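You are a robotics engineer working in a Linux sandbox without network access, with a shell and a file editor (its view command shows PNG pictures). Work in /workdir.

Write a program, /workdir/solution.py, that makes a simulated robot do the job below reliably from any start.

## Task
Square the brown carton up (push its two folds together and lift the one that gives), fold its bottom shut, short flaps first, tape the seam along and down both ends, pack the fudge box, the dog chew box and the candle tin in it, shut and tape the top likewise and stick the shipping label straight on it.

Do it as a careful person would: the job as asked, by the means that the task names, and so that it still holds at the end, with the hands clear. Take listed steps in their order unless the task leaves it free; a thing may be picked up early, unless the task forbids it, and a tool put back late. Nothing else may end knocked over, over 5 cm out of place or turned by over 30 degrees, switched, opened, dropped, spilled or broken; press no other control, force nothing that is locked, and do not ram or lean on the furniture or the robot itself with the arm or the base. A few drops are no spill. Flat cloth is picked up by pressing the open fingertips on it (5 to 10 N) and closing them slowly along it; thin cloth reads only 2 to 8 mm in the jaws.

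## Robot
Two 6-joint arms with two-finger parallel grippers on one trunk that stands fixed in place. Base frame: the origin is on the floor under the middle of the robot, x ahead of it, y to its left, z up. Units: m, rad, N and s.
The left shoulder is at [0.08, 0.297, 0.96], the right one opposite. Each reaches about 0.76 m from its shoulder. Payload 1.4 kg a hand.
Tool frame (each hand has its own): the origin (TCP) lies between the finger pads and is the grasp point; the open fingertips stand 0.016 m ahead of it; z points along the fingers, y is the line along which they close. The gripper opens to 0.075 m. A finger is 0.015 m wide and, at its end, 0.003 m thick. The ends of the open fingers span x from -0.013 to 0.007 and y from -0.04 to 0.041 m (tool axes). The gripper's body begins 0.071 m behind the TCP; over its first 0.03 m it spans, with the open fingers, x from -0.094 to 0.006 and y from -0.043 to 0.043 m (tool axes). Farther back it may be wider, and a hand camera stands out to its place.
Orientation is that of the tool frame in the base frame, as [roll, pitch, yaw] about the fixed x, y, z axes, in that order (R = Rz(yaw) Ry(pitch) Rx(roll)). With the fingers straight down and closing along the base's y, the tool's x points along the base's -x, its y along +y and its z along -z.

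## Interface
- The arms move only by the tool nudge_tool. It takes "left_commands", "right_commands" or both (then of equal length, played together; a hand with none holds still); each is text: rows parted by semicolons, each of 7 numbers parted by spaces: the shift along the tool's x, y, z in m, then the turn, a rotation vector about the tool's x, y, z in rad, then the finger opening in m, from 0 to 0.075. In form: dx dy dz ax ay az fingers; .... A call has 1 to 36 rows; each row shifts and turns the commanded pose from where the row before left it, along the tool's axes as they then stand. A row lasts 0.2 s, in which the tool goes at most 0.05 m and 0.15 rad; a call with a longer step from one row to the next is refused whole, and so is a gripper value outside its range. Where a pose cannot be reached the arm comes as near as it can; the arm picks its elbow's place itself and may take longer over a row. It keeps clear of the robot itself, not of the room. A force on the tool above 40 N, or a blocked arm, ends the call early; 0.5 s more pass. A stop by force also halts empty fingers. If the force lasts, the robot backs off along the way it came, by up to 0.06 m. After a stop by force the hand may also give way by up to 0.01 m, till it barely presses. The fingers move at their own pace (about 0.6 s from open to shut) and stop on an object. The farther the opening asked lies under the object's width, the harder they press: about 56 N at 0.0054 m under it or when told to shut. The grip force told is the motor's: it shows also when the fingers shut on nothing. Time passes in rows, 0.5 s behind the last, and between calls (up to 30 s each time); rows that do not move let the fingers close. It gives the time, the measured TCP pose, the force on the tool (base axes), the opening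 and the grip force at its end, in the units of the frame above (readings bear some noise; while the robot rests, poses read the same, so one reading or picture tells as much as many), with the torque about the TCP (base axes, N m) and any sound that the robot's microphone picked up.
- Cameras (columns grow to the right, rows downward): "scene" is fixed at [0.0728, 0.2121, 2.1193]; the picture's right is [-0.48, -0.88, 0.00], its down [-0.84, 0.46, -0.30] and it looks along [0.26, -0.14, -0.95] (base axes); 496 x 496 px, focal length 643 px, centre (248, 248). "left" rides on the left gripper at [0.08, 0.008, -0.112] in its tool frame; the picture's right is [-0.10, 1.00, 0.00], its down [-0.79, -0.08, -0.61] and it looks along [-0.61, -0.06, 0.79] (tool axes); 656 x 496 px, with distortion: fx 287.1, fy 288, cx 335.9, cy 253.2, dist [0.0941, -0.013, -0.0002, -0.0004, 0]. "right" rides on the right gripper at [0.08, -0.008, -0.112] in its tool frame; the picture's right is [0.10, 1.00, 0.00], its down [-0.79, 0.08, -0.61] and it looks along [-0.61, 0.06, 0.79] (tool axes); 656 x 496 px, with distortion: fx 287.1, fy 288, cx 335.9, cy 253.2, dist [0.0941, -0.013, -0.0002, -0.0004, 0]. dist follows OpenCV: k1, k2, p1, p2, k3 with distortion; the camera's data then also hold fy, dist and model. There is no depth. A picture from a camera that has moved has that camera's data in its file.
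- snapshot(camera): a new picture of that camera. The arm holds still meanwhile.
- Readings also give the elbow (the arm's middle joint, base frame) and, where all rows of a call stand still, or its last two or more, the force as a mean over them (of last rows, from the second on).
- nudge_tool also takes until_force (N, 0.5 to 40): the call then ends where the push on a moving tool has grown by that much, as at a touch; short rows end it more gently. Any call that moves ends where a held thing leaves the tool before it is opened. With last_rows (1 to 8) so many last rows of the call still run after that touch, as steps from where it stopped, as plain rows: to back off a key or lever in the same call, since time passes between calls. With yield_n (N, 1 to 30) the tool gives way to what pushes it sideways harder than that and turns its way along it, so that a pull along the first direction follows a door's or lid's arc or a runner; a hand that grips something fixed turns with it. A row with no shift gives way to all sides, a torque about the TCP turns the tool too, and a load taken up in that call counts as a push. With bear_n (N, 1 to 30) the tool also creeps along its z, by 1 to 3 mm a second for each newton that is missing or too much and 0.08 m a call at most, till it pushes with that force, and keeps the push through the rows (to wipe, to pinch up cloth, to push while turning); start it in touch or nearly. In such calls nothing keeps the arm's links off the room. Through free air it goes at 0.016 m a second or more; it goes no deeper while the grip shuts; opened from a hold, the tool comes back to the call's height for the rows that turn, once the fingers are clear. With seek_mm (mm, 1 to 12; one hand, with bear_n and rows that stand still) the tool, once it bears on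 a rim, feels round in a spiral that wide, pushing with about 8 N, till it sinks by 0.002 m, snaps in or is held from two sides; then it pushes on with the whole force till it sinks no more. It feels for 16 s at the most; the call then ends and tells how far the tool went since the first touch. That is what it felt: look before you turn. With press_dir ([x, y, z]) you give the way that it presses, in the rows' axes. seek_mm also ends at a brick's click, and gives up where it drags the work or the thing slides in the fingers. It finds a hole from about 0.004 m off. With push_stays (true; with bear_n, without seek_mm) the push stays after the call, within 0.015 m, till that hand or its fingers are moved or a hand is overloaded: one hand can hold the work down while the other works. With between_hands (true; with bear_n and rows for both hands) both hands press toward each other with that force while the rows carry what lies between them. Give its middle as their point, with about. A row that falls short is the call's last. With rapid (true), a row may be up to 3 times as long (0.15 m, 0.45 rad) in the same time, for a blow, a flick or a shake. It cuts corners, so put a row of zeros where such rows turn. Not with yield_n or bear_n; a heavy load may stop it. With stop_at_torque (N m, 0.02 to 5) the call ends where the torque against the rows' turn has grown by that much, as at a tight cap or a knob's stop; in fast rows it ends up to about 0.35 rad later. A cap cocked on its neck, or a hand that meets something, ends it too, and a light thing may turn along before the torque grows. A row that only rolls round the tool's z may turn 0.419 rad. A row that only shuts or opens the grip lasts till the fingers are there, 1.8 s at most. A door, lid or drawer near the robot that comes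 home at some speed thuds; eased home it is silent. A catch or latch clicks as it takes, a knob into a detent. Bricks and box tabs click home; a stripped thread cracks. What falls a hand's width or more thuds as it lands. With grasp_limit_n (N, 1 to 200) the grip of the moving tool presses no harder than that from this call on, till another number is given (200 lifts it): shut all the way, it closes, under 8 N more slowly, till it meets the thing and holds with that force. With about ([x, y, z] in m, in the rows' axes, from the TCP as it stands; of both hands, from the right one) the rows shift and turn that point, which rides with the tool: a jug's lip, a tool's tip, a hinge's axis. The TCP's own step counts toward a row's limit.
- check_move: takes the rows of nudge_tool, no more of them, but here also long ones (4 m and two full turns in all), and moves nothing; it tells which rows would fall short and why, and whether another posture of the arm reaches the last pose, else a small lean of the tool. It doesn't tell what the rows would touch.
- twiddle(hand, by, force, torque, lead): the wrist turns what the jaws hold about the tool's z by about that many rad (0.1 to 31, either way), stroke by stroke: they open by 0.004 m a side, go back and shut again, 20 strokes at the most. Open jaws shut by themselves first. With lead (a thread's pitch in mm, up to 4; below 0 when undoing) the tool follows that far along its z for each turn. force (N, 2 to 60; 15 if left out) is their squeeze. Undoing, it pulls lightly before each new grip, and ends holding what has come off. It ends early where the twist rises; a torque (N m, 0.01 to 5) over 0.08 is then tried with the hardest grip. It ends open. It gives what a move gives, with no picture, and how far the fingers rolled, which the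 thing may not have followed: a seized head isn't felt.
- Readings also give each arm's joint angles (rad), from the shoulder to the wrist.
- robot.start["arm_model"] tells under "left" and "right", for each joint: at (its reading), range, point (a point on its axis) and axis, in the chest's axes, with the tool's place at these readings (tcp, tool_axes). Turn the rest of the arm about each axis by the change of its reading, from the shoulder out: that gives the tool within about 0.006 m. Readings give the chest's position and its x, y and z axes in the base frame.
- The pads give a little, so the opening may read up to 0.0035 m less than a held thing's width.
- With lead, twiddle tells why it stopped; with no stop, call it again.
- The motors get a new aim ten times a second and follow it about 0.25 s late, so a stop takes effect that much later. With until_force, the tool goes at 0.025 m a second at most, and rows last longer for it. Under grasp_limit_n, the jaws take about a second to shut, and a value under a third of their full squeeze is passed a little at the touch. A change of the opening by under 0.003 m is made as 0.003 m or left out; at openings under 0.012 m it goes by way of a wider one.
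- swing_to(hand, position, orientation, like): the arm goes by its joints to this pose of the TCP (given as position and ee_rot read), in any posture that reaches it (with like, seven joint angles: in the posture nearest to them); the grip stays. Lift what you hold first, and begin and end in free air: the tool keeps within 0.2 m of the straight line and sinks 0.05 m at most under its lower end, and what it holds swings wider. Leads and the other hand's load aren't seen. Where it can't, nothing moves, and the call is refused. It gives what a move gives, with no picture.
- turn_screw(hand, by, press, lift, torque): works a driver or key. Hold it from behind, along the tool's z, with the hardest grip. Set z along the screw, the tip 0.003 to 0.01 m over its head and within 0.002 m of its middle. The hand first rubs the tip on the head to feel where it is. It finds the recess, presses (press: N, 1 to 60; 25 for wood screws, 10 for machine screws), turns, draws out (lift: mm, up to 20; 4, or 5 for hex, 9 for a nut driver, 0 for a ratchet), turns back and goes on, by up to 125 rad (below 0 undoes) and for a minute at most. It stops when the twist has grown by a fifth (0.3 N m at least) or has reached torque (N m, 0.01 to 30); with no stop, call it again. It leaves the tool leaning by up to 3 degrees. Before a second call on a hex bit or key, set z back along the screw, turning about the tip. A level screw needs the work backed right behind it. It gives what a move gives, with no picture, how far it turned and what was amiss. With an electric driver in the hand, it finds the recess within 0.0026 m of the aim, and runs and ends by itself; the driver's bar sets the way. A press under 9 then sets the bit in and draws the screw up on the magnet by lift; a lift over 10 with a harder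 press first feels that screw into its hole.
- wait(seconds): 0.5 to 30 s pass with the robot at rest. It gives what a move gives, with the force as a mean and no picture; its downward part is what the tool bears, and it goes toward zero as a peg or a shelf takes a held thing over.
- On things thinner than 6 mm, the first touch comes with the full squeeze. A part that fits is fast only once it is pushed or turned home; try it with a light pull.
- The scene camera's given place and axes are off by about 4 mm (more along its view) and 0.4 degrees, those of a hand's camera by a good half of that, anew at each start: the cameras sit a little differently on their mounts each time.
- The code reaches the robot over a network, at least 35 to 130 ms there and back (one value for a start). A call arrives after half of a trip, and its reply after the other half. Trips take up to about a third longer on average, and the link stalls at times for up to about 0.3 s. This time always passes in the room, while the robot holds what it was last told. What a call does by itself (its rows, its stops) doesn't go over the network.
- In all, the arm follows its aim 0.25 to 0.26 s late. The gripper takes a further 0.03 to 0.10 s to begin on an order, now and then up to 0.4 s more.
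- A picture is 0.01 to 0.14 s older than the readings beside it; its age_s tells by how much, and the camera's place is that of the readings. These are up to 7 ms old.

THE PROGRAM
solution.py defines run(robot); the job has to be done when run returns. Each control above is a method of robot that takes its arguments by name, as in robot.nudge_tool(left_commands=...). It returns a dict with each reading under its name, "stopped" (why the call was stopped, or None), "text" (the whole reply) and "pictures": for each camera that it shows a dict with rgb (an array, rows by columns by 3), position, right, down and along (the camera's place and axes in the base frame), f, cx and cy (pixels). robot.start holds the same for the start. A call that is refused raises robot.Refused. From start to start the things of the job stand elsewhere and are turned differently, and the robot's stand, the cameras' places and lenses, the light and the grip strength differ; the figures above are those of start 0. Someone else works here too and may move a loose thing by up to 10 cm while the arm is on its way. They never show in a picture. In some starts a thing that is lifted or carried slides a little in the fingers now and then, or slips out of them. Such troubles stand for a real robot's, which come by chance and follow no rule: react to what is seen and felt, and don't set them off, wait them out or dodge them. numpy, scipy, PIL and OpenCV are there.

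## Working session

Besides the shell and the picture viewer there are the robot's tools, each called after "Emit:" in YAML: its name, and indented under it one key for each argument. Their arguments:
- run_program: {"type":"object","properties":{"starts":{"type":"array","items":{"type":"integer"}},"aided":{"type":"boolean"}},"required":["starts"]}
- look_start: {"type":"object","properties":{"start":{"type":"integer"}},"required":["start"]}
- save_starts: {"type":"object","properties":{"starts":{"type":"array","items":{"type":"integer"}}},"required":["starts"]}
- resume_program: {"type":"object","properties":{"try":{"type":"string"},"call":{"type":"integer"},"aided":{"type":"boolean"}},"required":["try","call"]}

Start 0 reads:
clock: 0.0
left_position: [0.3505, 0.2483, 0.9669]
left_ee_rot: [-3.141, 0.002, 3.141]
left_contact_force: [-0.7, 0.7, 0.4]
left_moment: [0.0, 0.01, 0.0]
left_width: 0.075
left_gripper_force: 0.0
left_joint angles: [0.154, 0.253, 0.0, 1.592, 1.295, 1.571, 0.154]
left_elbow: [0.1452, 0.287, 1.2159]
right_position: [0.2553, -0.0942, 1.0137]
right_ee_rot: [3.131, 0.001, -3.138]
right_contact_force: [0.6, -0.7, 0.5]
right_moment: [-0.02, 0.02, -0.04]
right_width: 0.075
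right_gripper_force: 0.1
right_joint angles: [0.707, 0.166, 0.0, 1.51, 1.457, 1.564, 0.702]
right_elbow: [0.1079, -0.2589, 1.2198]
chest position: [0.0, -0.0, 0.9598]
chest axes: [[1.0, -0.0002, 0.0], [0.0002, 1.0, 0.0], [0.0, 0.0, 1.0]]
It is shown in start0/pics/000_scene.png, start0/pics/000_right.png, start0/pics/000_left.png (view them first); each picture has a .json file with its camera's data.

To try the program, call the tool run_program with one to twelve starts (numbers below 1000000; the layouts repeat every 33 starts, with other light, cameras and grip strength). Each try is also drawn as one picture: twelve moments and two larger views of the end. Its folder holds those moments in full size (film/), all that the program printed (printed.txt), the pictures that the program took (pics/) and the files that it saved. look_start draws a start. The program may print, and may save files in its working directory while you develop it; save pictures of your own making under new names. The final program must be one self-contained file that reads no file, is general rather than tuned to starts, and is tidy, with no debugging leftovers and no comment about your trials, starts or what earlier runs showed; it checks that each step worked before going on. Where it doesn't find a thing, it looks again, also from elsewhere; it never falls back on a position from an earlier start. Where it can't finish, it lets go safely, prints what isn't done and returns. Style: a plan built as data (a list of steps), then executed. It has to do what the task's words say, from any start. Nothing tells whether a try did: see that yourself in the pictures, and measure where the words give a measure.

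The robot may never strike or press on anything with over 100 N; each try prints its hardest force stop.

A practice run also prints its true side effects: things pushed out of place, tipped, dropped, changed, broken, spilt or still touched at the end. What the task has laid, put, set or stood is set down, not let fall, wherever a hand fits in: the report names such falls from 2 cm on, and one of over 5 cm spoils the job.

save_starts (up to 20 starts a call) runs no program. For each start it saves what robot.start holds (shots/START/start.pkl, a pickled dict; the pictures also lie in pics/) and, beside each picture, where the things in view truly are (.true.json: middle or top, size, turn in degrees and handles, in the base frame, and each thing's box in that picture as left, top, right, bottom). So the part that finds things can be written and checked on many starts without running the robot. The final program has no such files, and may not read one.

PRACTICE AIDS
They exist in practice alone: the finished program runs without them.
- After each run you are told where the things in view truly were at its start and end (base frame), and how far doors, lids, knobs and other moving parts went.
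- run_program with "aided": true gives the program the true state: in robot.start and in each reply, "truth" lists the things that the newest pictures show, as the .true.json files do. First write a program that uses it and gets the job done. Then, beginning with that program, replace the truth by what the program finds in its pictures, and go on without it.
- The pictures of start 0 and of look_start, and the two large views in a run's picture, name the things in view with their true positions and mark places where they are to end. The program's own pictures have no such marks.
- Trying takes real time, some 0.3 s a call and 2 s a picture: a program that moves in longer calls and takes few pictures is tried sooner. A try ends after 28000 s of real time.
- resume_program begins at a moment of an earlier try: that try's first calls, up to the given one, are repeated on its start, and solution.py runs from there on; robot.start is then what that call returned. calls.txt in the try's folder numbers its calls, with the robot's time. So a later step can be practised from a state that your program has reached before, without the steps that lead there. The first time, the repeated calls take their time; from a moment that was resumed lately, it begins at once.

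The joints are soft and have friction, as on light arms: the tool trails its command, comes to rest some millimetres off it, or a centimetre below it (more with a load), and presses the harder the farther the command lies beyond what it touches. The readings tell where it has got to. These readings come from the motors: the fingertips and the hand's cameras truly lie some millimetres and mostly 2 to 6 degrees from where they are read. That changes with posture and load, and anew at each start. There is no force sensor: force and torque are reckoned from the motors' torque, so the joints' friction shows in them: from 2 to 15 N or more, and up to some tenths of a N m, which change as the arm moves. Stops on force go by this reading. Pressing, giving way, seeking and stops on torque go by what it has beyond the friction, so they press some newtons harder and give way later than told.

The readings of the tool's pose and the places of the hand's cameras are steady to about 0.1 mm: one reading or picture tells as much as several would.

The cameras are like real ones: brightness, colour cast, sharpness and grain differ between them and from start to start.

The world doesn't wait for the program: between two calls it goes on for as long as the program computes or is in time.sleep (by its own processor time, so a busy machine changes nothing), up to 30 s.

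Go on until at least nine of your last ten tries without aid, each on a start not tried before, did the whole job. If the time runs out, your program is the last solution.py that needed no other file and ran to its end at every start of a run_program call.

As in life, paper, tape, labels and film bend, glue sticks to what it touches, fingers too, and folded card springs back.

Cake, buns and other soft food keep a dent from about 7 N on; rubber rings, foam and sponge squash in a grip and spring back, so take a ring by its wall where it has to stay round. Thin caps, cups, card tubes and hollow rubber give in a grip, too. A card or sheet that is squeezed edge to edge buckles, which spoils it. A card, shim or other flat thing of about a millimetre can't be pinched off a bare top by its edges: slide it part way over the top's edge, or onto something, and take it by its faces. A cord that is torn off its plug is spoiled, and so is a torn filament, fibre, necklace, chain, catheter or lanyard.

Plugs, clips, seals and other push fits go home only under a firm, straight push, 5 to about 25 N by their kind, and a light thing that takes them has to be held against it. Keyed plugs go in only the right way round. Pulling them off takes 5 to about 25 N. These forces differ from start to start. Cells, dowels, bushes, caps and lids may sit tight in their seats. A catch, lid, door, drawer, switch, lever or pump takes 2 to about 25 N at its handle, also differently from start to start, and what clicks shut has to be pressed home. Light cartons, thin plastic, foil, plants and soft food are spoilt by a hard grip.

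```bash
cd /workdir; ls -laR . | head -50; cat start0/pics/*.json; nproc; free -g; python3 -V
```

```text
.:
total 16
drwxr-xr-x  4 agent agent 4096 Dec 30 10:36 .
drwxr-xr-x 22 root  root  4096 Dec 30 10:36 ..
drwxr-xr-x  2 agent agent 4096 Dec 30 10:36 pics
drwxr-xr-x  3 agent agent 4096 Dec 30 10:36 start0

./pics:
total 8
drwxr-xr-x 2 agent agent 4096 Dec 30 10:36 .
drwxr-xr-x 4 agent agent 4096 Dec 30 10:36 ..

./start0:
total 12
drwxr-xr-x 3 agent agent 4096 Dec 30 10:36 .
drwxr-xr-x 4 agent agent 4096 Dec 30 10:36 ..
drwxr-xr-x 2 agent agent 4096 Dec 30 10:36 pics

./start0/pics:
total 1268
drwxr-xr-x 2 agent agent   4096 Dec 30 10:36 .
drwxr-xr-x 3 agent agent   4096 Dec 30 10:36 ..
-rw-r--r-- 1 agent agent    274 Jan  1  1970 000_left.json
-rw-r--r-- 1 agent agent 441346 Jan  1  1970 000_left.png
-rw-r--r-- 1 agent agent    277 Jan  1  1970 000_right.json
-rw-r--r-- 1 agent agent 438811 Jan  1  1970 000_right.png
-rw-r--r-- 1 agent agent    199 Jan  1  1970 000_scene.json
-rw-r--r-- 1 agent agent 389751 Jan  1  1970 000_scene.png
{"position": [0.2707, 0.2566, 1.079], "right": [0.0989, 0.9951, -0.0], "down": [0.7844, -0.078, 0.6154], "along": [0.6124, -0.0609, -0.7882], "f": 287.1, "cx": 335.9, "cy": 253.2, "fy": 288.0, "dist": [0.0941, -0.013, -0.0002, -0.0004, 0], "model": "radial", "age_s": 0.105}{"position": [0.1754, -0.1043, 1.1255], "right": [-0.1004, 0.9949, 0.0102], "down": [0.7845, 0.0728, 0.6158], "along": [0.612, 0.0698, -0.7879], "f": 287.1, "cx": 335.9, "cy": 253.2, "fy": 288.0, "dist": [0.0941, -0.013, -0.0002, -0.0004, 0], "model": "radial", "age_s": 0.116}{"position": [0.0728, 0.2121, 2.1193], "right": [-0.4801, -0.8772, 0.0], "down": [-0.8367, 0.4579, -0.3004], "along": [0.2635, -0.1442, -0.9538], "f": 642.6, "cx": 248.0, "cy": 248.0, "age_s": 0.096}2
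               total        used        free      shared  buff/cache   available
Mem:               3           0           3           0           0           3
Swap:              0           0           0
Python 3.13.15
```

View /workdir/start0/pics/000_scene.png

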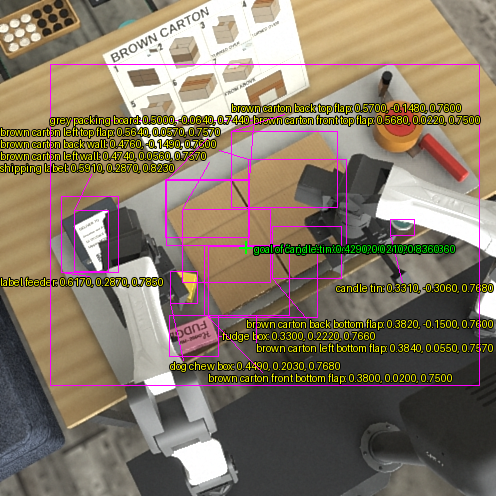

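View /workdir/start0/pics/000_left.png

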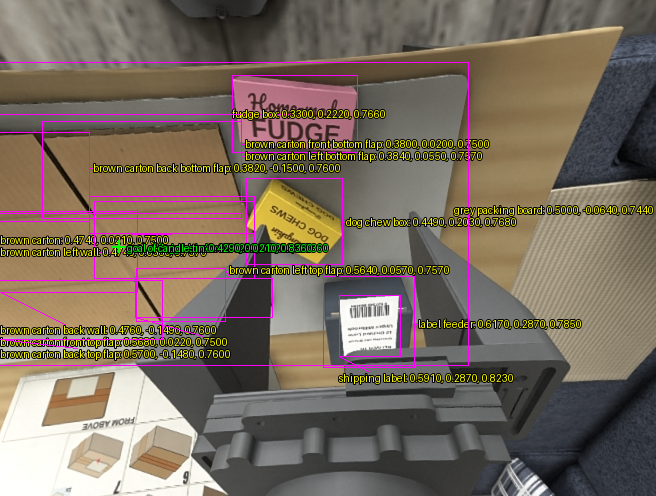

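View /workdir/start0/pics/000_right.png

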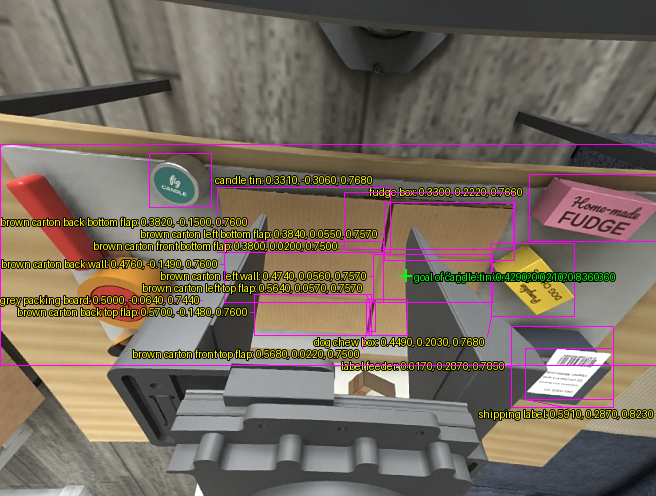

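Emit:
save_starts:
  starts: [0,1,2,3,4,5,6,7,8,9,10,11,12,13,14,15,16,17,18,19]

```text
shots/0: start.pkl, pics/000_scene.true.json, pics/000_right.true.json, pics/000_left.true.json
shots/1: start.pkl, pics/000_scene.true.json, pics/000_right.true.json, pics/000_left.true.json
shots/2: start.pkl, pics/000_scene.true.json, pics/000_right.true.json, pics/000_left.true.json
shots/3: start.pkl, pics/000_scene.true.json, pics/000_right.true.json, pics/000_left.true.json
shots/4: start.pkl, pics/000_scene.true.json, pics/000_right.true.json, pics/000_left.true.json
shots/5: start.pkl, pics/000_scene.true.json, pics/000_right.true.json, pics/000_left.true.json
shots/6: start.pkl, pics/000_scene.true.json, pics/000_right.true.json, pics/000_left.true.json
shots/7: start.pkl, pics/000_scene.true.json, pics/000_right.true.json, pics/000_left.true.json
shots/8: start.pkl, pics/000_scene.true.json, pics/000_right.true.json, pics/000_left.true.json
shots/9: start.pkl, pics/000_scene.true.json, pics/000_right.true.json, pics/000_left.true.json
shots/10: start.pkl, pics/000_scene.true.json, pics/000_right.true.json, pics/000_left.true.json
shots/11: start.pkl, pics/000_scene.true.json, pics/000_right.true.json, pics/000_left.true.json
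shots/12: start.pkl, pics/000_scene.true.json, pics/000_right.true.json, pics/000_left.true.json
shots/13: start.pkl, pics/000_scene.true.json, pics/000_right.true.json, pics/000_left.true.json
shots/14: start.pkl, pics/000_scene.true.json, pics/000_right.true.json, pics/000_left.true.json
shots/15: start.pkl, pics/000_scene.true.json, pics/000_right.true.json, pics/000_left.true.json
shots/16: start.pkl, pics/000_scene.true.json, pics/000_right.true.json, pics/000_left.true.json
shots/17: start.pkl, pics/000_scene.true.json, pics/000_right.true.json, pics/000_left.true.json
shots/18: start.pkl, pics/000_scene.true.json, pics/000_right.true.json, pics/000_left.true.json
shots/19: start.pkl, pics/000_scene.true.json, pics/000_right.true.json, pics/000_left.true.json
```

```bash
cd /workdir; ls shots/0 shots/0/pics; cat shots/0/pics/000_scene.true.json; echo; python3 -c "
import pickle,pprint
s=pickle.load(open('shots/0/start.pkl','rb'))
for k,v in s.items():
    if k=='pictures':
        for c,p in v.items(): print(c,{a:(b if a!='rgb' else b.shape) for a,b in p.items()})
    else: print(k, v)
"; pip list 2>/dev/null
```

```text
shots/0:
pics
start.pkl

shots/0/pics:
000_left.json
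000_left.png
000_left.true.json
000_right.json
000_right.png
000_right.true.json
000_scene.json
000_scene.png
000_scene.true.json
{"time_s": 0.0, "things": [{"name": "brown carton", "centre": [0.474, 0.021, 0.75], "size": [0.24, 0.101, 0.004], "yaw": -89.0, "tilt": 0, "foot_top_z": [0.748, 0.751]}, {"name": "fudge box", "centre": [0.33, 0.222, 0.766], "size": [0.11, 0.052, 0.036], "yaw": 82.0, "tilt": 0, "foot_top_z": [0.748, 0.784], "box": [169, 315, 218, 356]}, {"name": "brown carton inside", "top": [0.429, 0.021, 0.836], "size": [0.228, 0.158], "yaw": -89.0}, {"name": "dog chew box", "centre": [0.449, 0.203, 0.768], "size": [0.1, 0.055, 0.04], "yaw": -130.0, "tilt": 0, "foot_top_z": [0.748, 0.788], "box": [170, 271, 197, 303]}, {"name": "candle tin", "centre": [0.331, -0.306, 0.768], "size": [0.055, 0.055, 0.04], "yaw": 73.0, "tilt": 0, "foot_top_z": [0.748, 0.788], "box": [390, 219, 414, 235]}, {"name": "shipping label", "centre": [0.591, 0.287, 0.823], "size": [0.076, 0.114, 0.0], "yaw": -89.0, "tilt": 0, "foot_top_z": [0.822, 0.824], "box": [74, 210, 108, 271]}, {"name": "brown carton back bottom flap", "centre": [0.382, -0.15, 0.76], "handles": [[0.347, -0.189, 0.76]], "moves": "turns", "axis": [0.01, -1.0, 0.0], "pivot": [0.425, -0.149, 0.76], "now": 0.0, "shut_open": [90.0, 0.0], "box": [272, 226, 341, 278]}, {"name": "brown carton left bottom flap", "centre": [0.384, 0.055, 0.757], "handles": [[0.349, 0.028, 0.758]], "moves": "turns", "axis": [0.01, -1.0, 0.03], "pivot": [0.427, 0.056, 0.757], "now": 0.0, "shut_open": [90.0, 0.0], "box": [204, 245, 289, 315]}, {"name": "brown carton left wall", "centre": [0.474, 0.056, 0.757], "moves": "turns", "axis": [-1.0, -0.01, 0.0], "pivot": [0.475, -0.029, 0.758], "now": 2.0, "shut_open": [90.0, 0.0], "box": [182, 209, 270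, 282]}, {"name": "brown carton front bottom flap", "centre": [0.38, 0.02, 0.75], "handles": [[0.345, 0.059, 0.75]], "moves": "turns", "axis": [-0.01, 1.0, 0.0], "pivot": [0.423, 0.02, 0.75], "now": 0.0, "shut_open": [90.0, 0.0], "box": [208, 246, 317, 317]}, {"name": "label feeder", "centre": [0.617, 0.287, 0.785], "size": [0.12, 0.118, 0.075], "yaw": -89.0, "tilt": 0, "foot_top_z": [0.748, 0.823], "box": [61, 196, 118, 272]}, {"name": "brown carton back wall", "centre": [0.476, -0.149, 0.76], "moves": "turns", "axis": [-1.0, -0.01, 0.0], "pivot": [0.477, -0.269, 0.758], "now": 178.0, "shut_open": [90.0, 0.0], "box": [248, 159, 346, 246]}, {"name": "brown carton left top flap", "centre": [0.564, 0.057, 0.757], "handles": [[0.598, 0.057, 0.757]], "moves": "turns", "axis": [-0.01, 1.0, -0.03], "pivot": [0.52, 0.057, 0.757], "now": 0.0, "shut_open": [90.0, 0.0], "box": [166, 180, 248, 245]}, {"name": "grey packing board", "centre": [0.5, -0.064, 0.744], "size": [0.92, 0.37, 0.008], "yaw": -89.0, "tilt": 0, "foot_top_z": [0.74, 0.748], "box": [50, 64, 479, 385]}, {"name": "brown carton front top flap", "centre": [0.568, 0.022, 0.75], "handles": [[0.603, 0.022, 0.75]], "moves": "turns", "axis": [0.01, -1.0, 0.0], "pivot": [0.525, 0.021, 0.75], "now": 0.0, "shut_open": [90.0, 0.0], "box": [165, 179, 249, 237]}, {"name": "brown carton back top flap", "centre": [0.57, -0.148, 0.76], "handles": [[0.604, -0.148, 0.76]], "moves": "turns", "axis": [-0.01, 1.0, 0.0], "pivot": [0.526, -0.148, 0.76], "now": 0.0, "shut_open": [90.0, 0.0], "box": [231, 131, 337, 207]}]}
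stopped None
text clock: 0.0
left_position: [0.3505, 0.2483, 0.9669]
left_ee_rot: [-3.141, 0.002, 3.141]
left_contact_force: [-0.7, 0.7, 0.4]
left_moment: [0.0, 0.01, 0.0]
left_width: 0.075
left_gripper_force: 0.0
left_joint angles: [0.154, 0.253, 0.0, 1.592, 1.295, 1.571, 0.154]
left_elbow: [0.1452, 0.287, 1.2159]
right_position: [0.2553, -0.0942, 1.0137]
right_ee_rot: [3.131, 0.001, -3.138]
right_contact_force: [0.6, -0.7, 0.5]
right_moment: [-0.02, 0.02, -0.04]
right_width: 0.075
right_gripper_force: 0.1
right_joint angles: [0.707, 0.166, 0.0, 1.51, 1.457, 1.564, 0.702]
right_elbow: [0.1079, -0.2589, 1.2198]
chest position: [0.0, -0.0, 0.9598]
chest axes: [[1.0, -0.0002, 0.0], [0.0002, 1.0, 0.0], [0.0, 0.0, 1.0]]
clock 0.0
left_position [0.3505, 0.2483, 0.9669]
left_ee_rot [-3.141, 0.002, 3.141]
left_contact_force [-0.7, 0.7, 0.4]
left_moment [0.0, 0.01, 0.0]
left_width 0.075
left_gripper_force 0.0
left_joint angles [0.154, 0.253, 0.0, 1.592, 1.295, 1.571, 0.154]
left_elbow [0.1452, 0.287, 1.2159]
right_position [0.2553, -0.0942, 1.0137]
right_ee_rot [3.131, 0.001, -3.138]
right_contact_force [0.6, -0.7, 0.5]
right_moment [-0.02, 0.02, -0.04]
right_width 0.075
right_gripper_force 0.1
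right_joint angles [0.707, 0.166, 0.0, 1.51, 1.457, 1.564, 0.702]
right_elbow [0.1079, -0.2589, 1.2198]
chest position [0.0, -0.0, 0.9598]
chest axes [[1.0, -0.0002, 0.0], [0.0002, 1.0, 0.0], [0.0, 0.0, 1.0]]
scene {'position': array([0.0728, 0.2121, 2.1193]), 'right': array([-0.4801, -0.8772,  0.    ]), 'down': array([-0.8367,  0.4579, -0.3004]), 'along': array([ 0.2635, -0.1442, -0.9538]), 'f': 642.6, 'cx': 248.0, 'cy': 248.0, 'age_s': 0.096, 'rgb': (496, 496, 3)}
right {'position': array([ 0.1754, -0.1043,  1.1255]), 'right': array([-0.1004,  0.9949,  0.0102]), 'down': array([0.7845, 0.0728, 0.6158]), 'along': array([ 0.612 ,  0.0698, -0.7879]), 'f': 287.1, 'cx': 335.9, 'cy': 253.2, 'fy': 288.0, 'dist': array([ 0.0941, -0.013 , -0.0002, -0.0004,  0.    ]), 'model': 'radial', 'age_s': 0.116, 'rgb': (496, 656, 3)}
left {'position': array([0.2707, 0.2566, 1.079 ]), 'right': array([ 0.0989,  0.9951, -0.    ]), 'down': array([ 0.7844, -0.078 ,  0.6154]), 'along': array([ 0.6124, -0.0609, -0.7882]), 'f': 287.1, 'cx': 335.9, 'cy': 253.2, 'fy': 288.0, 'dist': array([ 0.0941, -0.013 , -0.0002, -0.0004,  0.    ]), 'model': 'radial', 'age_s': 0.105, 'rgb': (496, 656, 3)}
arm_model {'left': {'at': [0.15359, 0.2522, 0.0, 1.59209, 1.29521, 1.57115, 0.15341], 'range': [[-2.58309, 3.01942], [-1.53589, 2.05949], [0.0, 0.0], [0.03491, 3.05433], [-1.53589, 1.53589], [0.03491, 3.10669], [-2.05949, 2.05949]], 'point': [[0.06, 0.3, -0.0409], [0.0798, 0.2969, 0.0], [0.0798, 0.2969, 0.0], [0.1449, 0.2868, 0.2556], [0.394, 0.2483, 0.2472], [0.4332, 0.2422, 0.1733], [0.3942, 0.2483, 0.1379]], 'axis': [[0.0, 0.0, -1.0], [0.153, 0.9882, 0.0], [0.0, 0.0, 0.0], [0.153, 0.9882, 0.0], [0.153, 0.9882, 0.0], [0.9882, -0.153, 0.0019], [-0.002, -0.0001, 1.0]], 'slides': [False, False, False, False, False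, False, False], 'tcp': [0.3505, 0.2483, 0.0068], 'tool_axes': [[-1.0, 0.0001, -0.002], [0.0001, 1.0, 0.0001], [0.002, 0.0001, -1.0]]}, 'right': {'at': [0.70633, 0.1665, 0.0, 1.51006, 1.45665, 1.56312, 0.70197], 'range': [[-2.58309, 3.01942], [-1.53589, 2.05949], [0.0, 0.0], [0.03491, 3.05433], [-1.53589, 1.53589], [0.03491, 3.10669], [-2.05949, 2.05949]], 'point': [[0.06, -0.3, -0.0409], [0.0752, -0.287, 0.0], [0.0752, -0.287, 0.0], [0.1085, -0.2586, 0.2603], [0.2987, -0.0963, 0.2941], [0.3292, -0.0703, 0.2205], [0.2992, -0.0956, 0.1849]], 'axis': [[0.0, 0.0, 1.0], [-0.6491, 0.7607, 0.0], [0.0, 0.0, 0.0], [-0.6491, 0.7607, 0.0], [-0.6491, 0.7607, 0.0], [-0.7607, -0.6491, -0.0084], [0.0014, 0.0113, -0.9999]], 'slides': [False, False, False, False, False, False, False], 'tcp': [0.2554, -0.0943, 0.0538], 'tool_axes': [[-1.0, -0.0045, -0.0015], [-0.0045, 0.9999, 0.0113], [0.0014, 0.0113, -0.9999]]}}
```

```bash
cd /workdir; mkdir -p v; python3 -c "
from PIL import Image
im=Image.open('shots/0/pics/000_scene.png').resize((1488,1488),Image.LANCZOS); im.save('v/a.png')
W=Image.new('RGB',(496*4,496*3))
for i in range(12):
    W.paste(Image.open(f'shots/{i+1}/pics/000_scene.png'),(496*(i%4),496*(i//4)))
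W.save('v/b.png')
"
```

```text
(no output)
```

View /workdir/v/a.png

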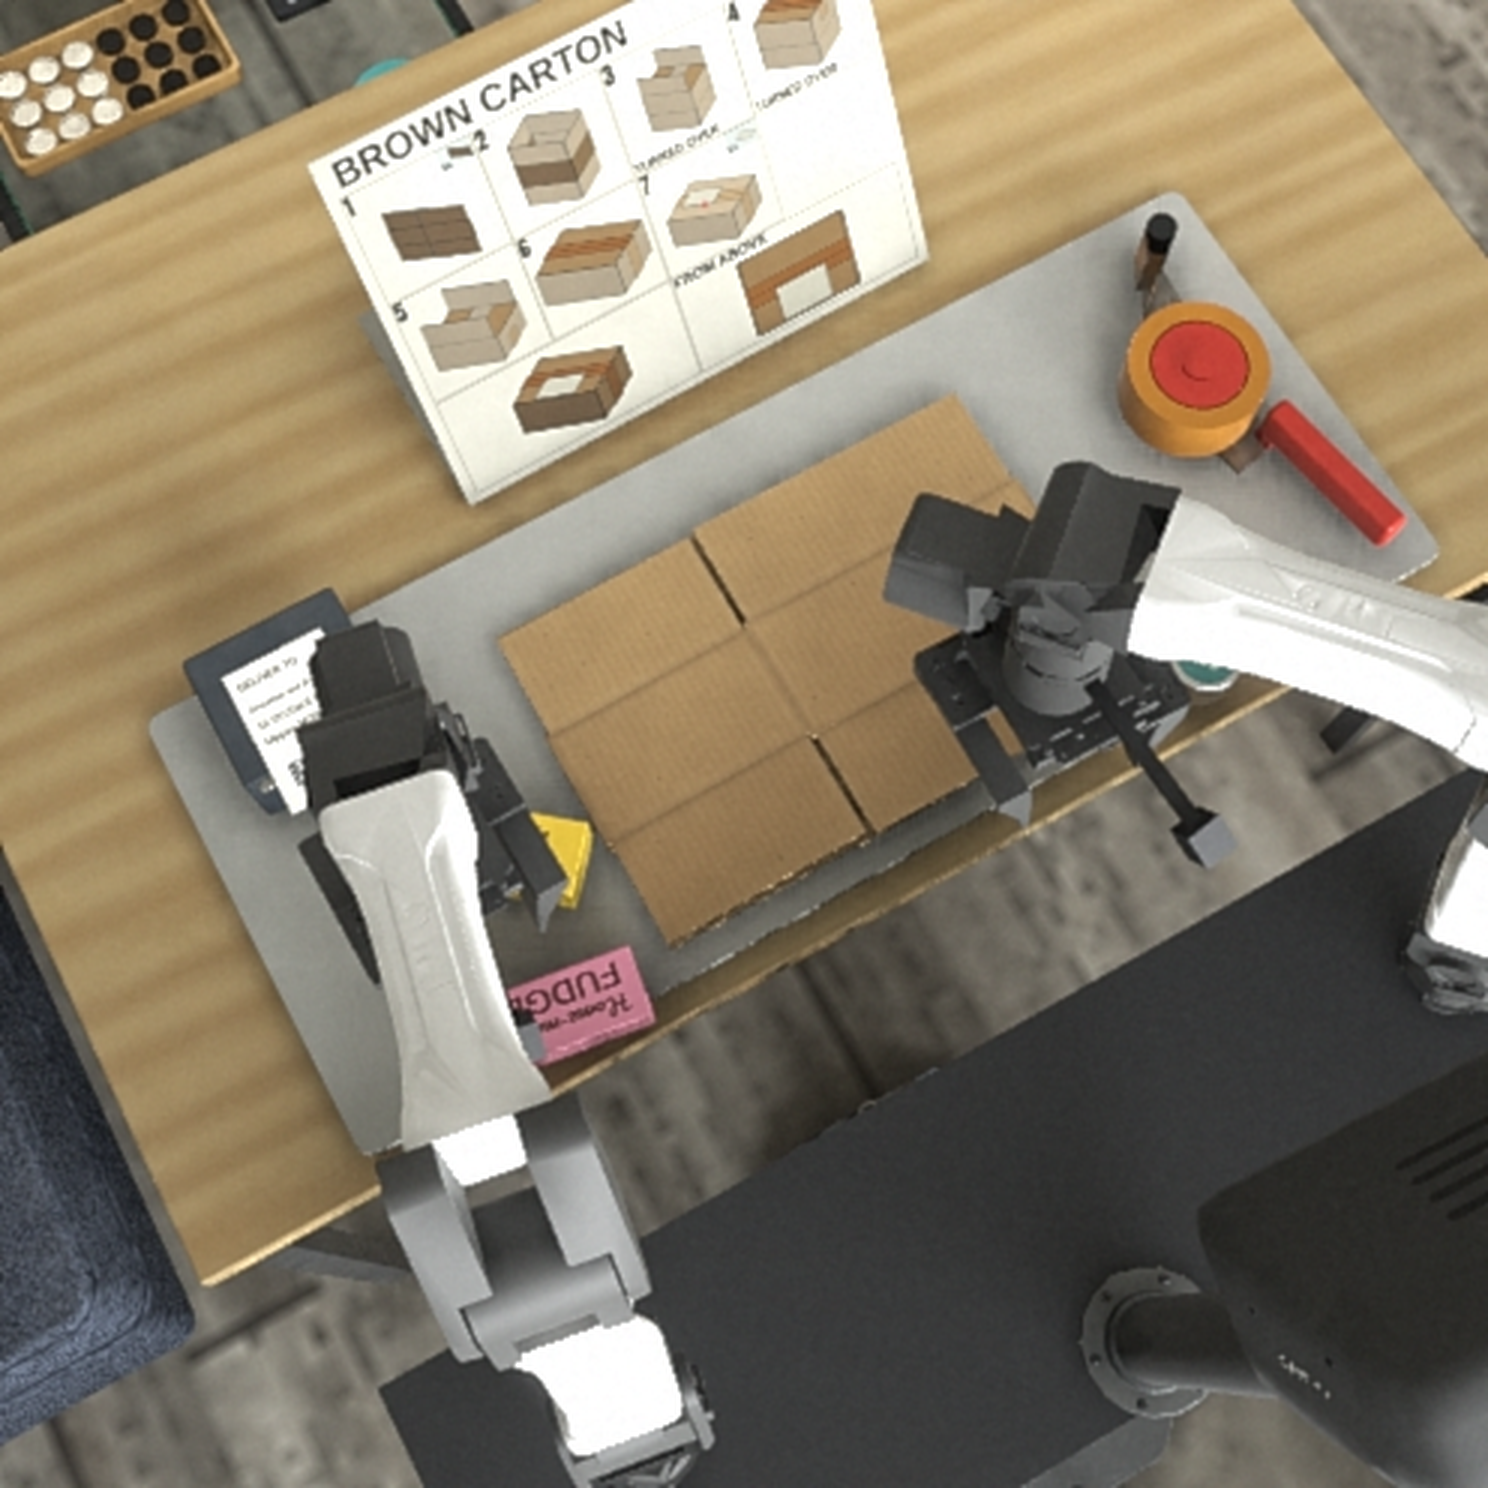

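View /workdir/v/b.png

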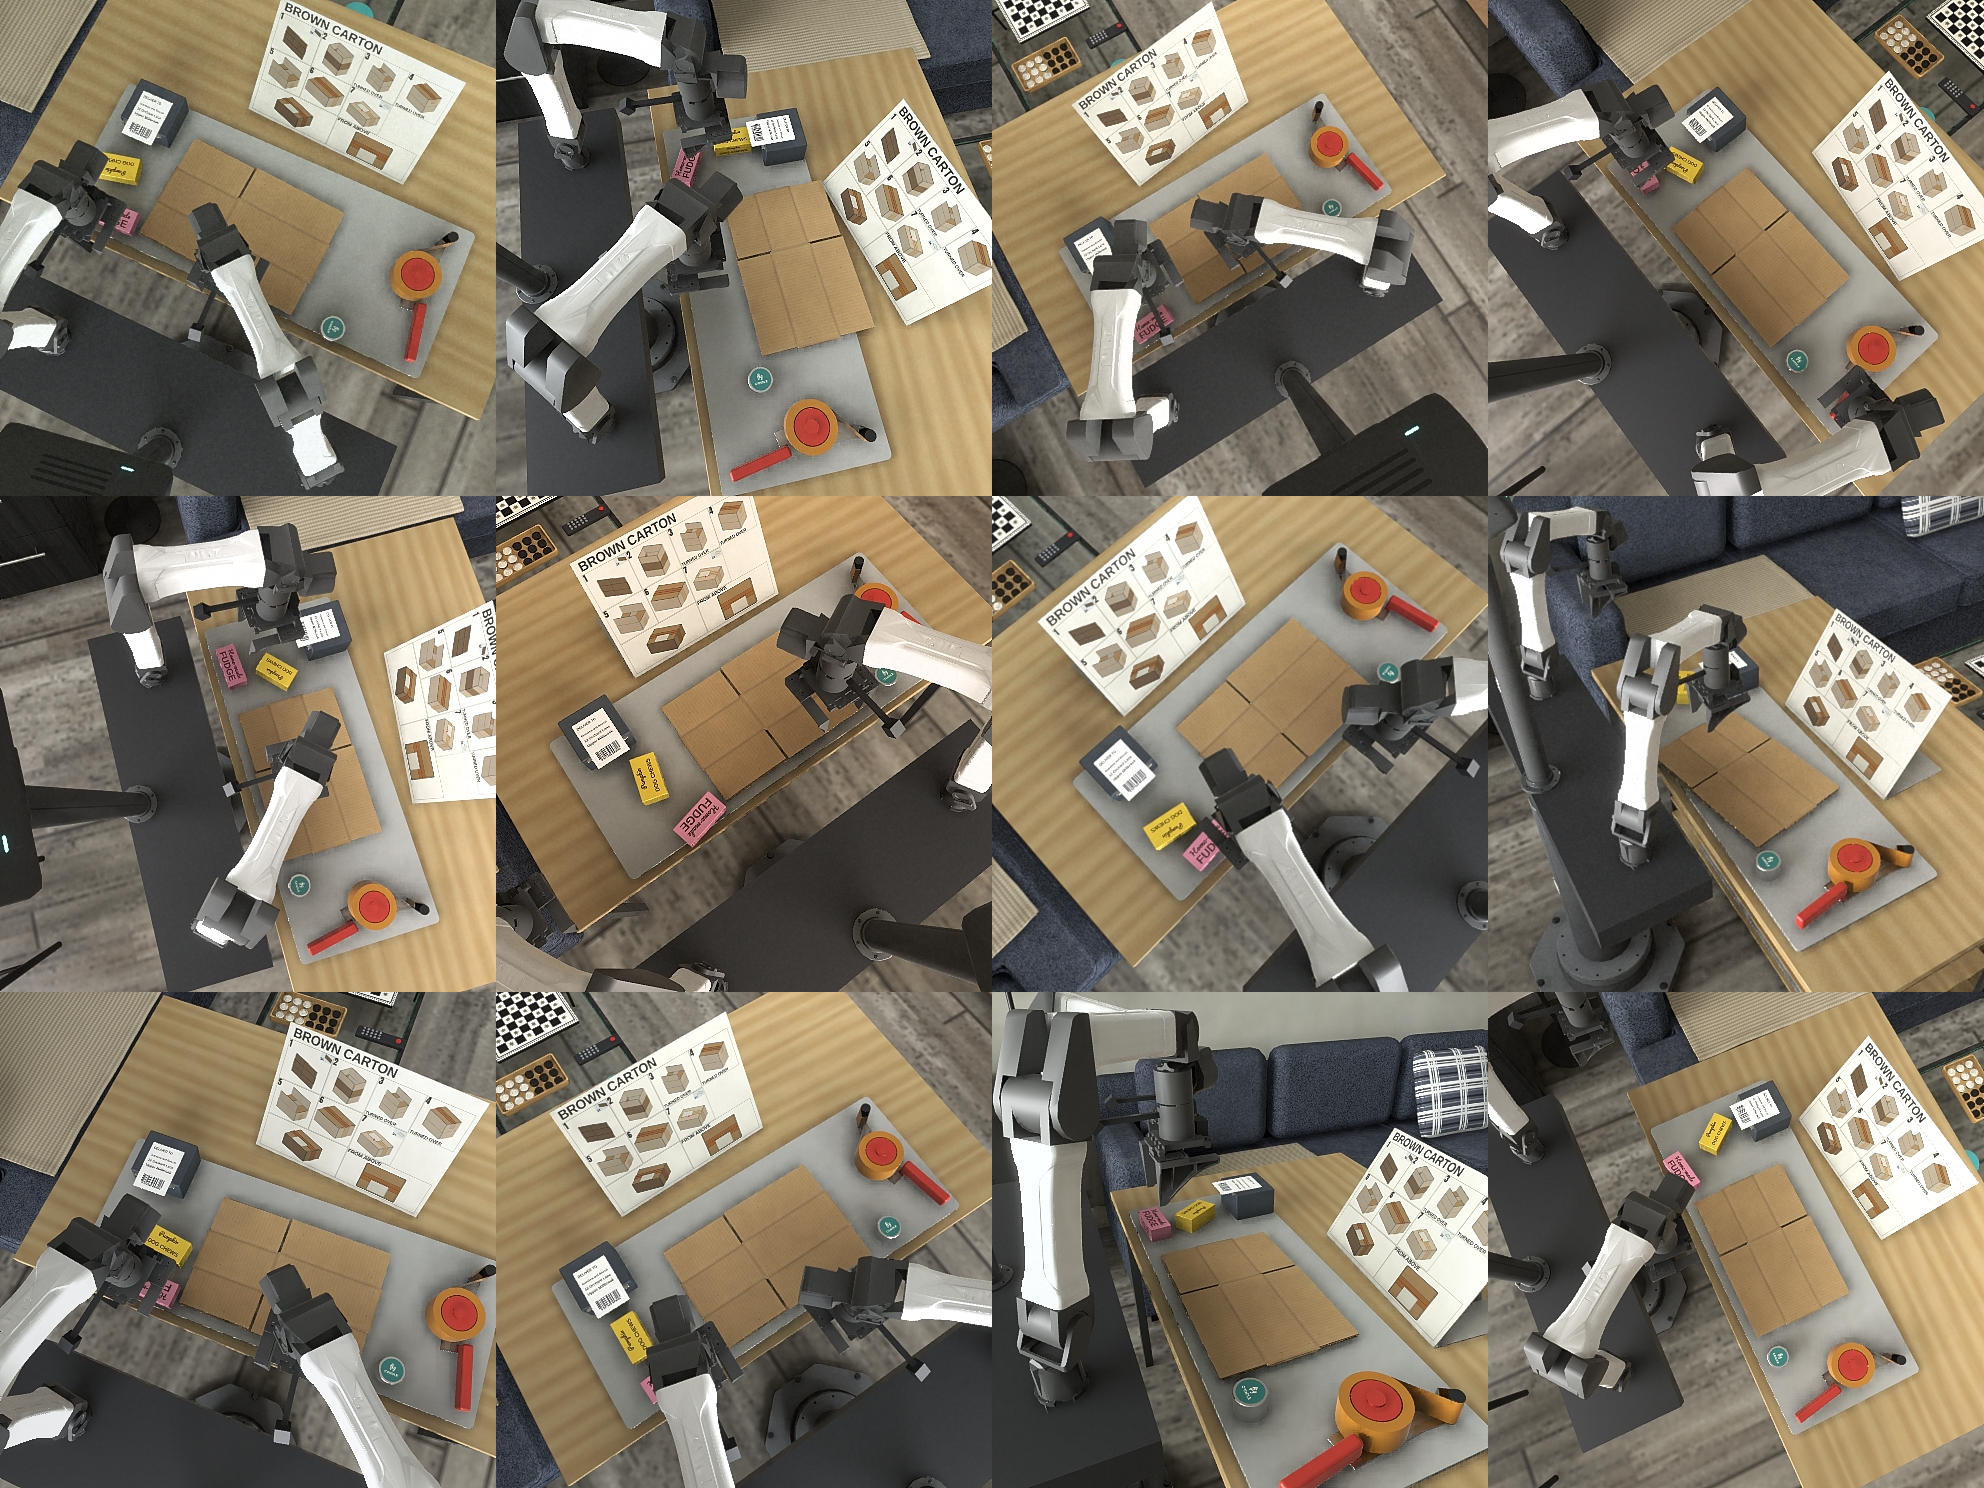

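Emit:
save_starts:
  starts: [20,21,22,23,24,25,26,27,28,29,30,31,32,33,34,35]

```text
shots/20: start.pkl, pics/000_scene.true.json, pics/000_right.true.json, pics/000_left.true.json
shots/21: start.pkl, pics/000_scene.true.json, pics/000_right.true.json, pics/000_left.true.json
shots/22: start.pkl, pics/000_scene.true.json, pics/000_right.true.json, pics/000_left.true.json
shots/23: start.pkl, pics/000_scene.true.json, pics/000_right.true.json, pics/000_left.true.json
shots/24: start.pkl, pics/000_scene.true.json, pics/000_right.true.json, pics/000_left.true.json
shots/25: start.pkl, pics/000_scene.true.json, pics/000_right.true.json, pics/000_left.true.json
shots/26: start.pkl, pics/000_scene.true.json, pics/000_right.true.json, pics/000_left.true.json
shots/27: start.pkl, pics/000_scene.true.json, pics/000_right.true.json, pics/000_left.true.json
shots/28: start.pkl, pics/000_scene.true.json, pics/000_right.true.json, pics/000_left.true.json
shots/29: start.pkl, pics/000_scene.true.json, pics/000_right.true.json, pics/000_left.true.json
shots/30: start.pkl, pics/000_scene.true.json, pics/000_right.true.json, pics/000_left.true.json
shots/31: start.pkl, pics/000_scene.true.json, pics/000_right.true.json, pics/000_left.true.json
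shots/32: start.pkl, pics/000_scene.true.json, pics/000_right.true.json, pics/000_left.true.json
shots/33: start.pkl, pics/000_scene.true.json, pics/000_right.true.json, pics/000_left.true.json
shots/34: start.pkl, pics/000_scene.true.json, pics/000_right.true.json, pics/000_left.true.json
shots/35: start.pkl, pics/000_scene.true.json, pics/000_right.true.json, pics/000_left.true.json
```

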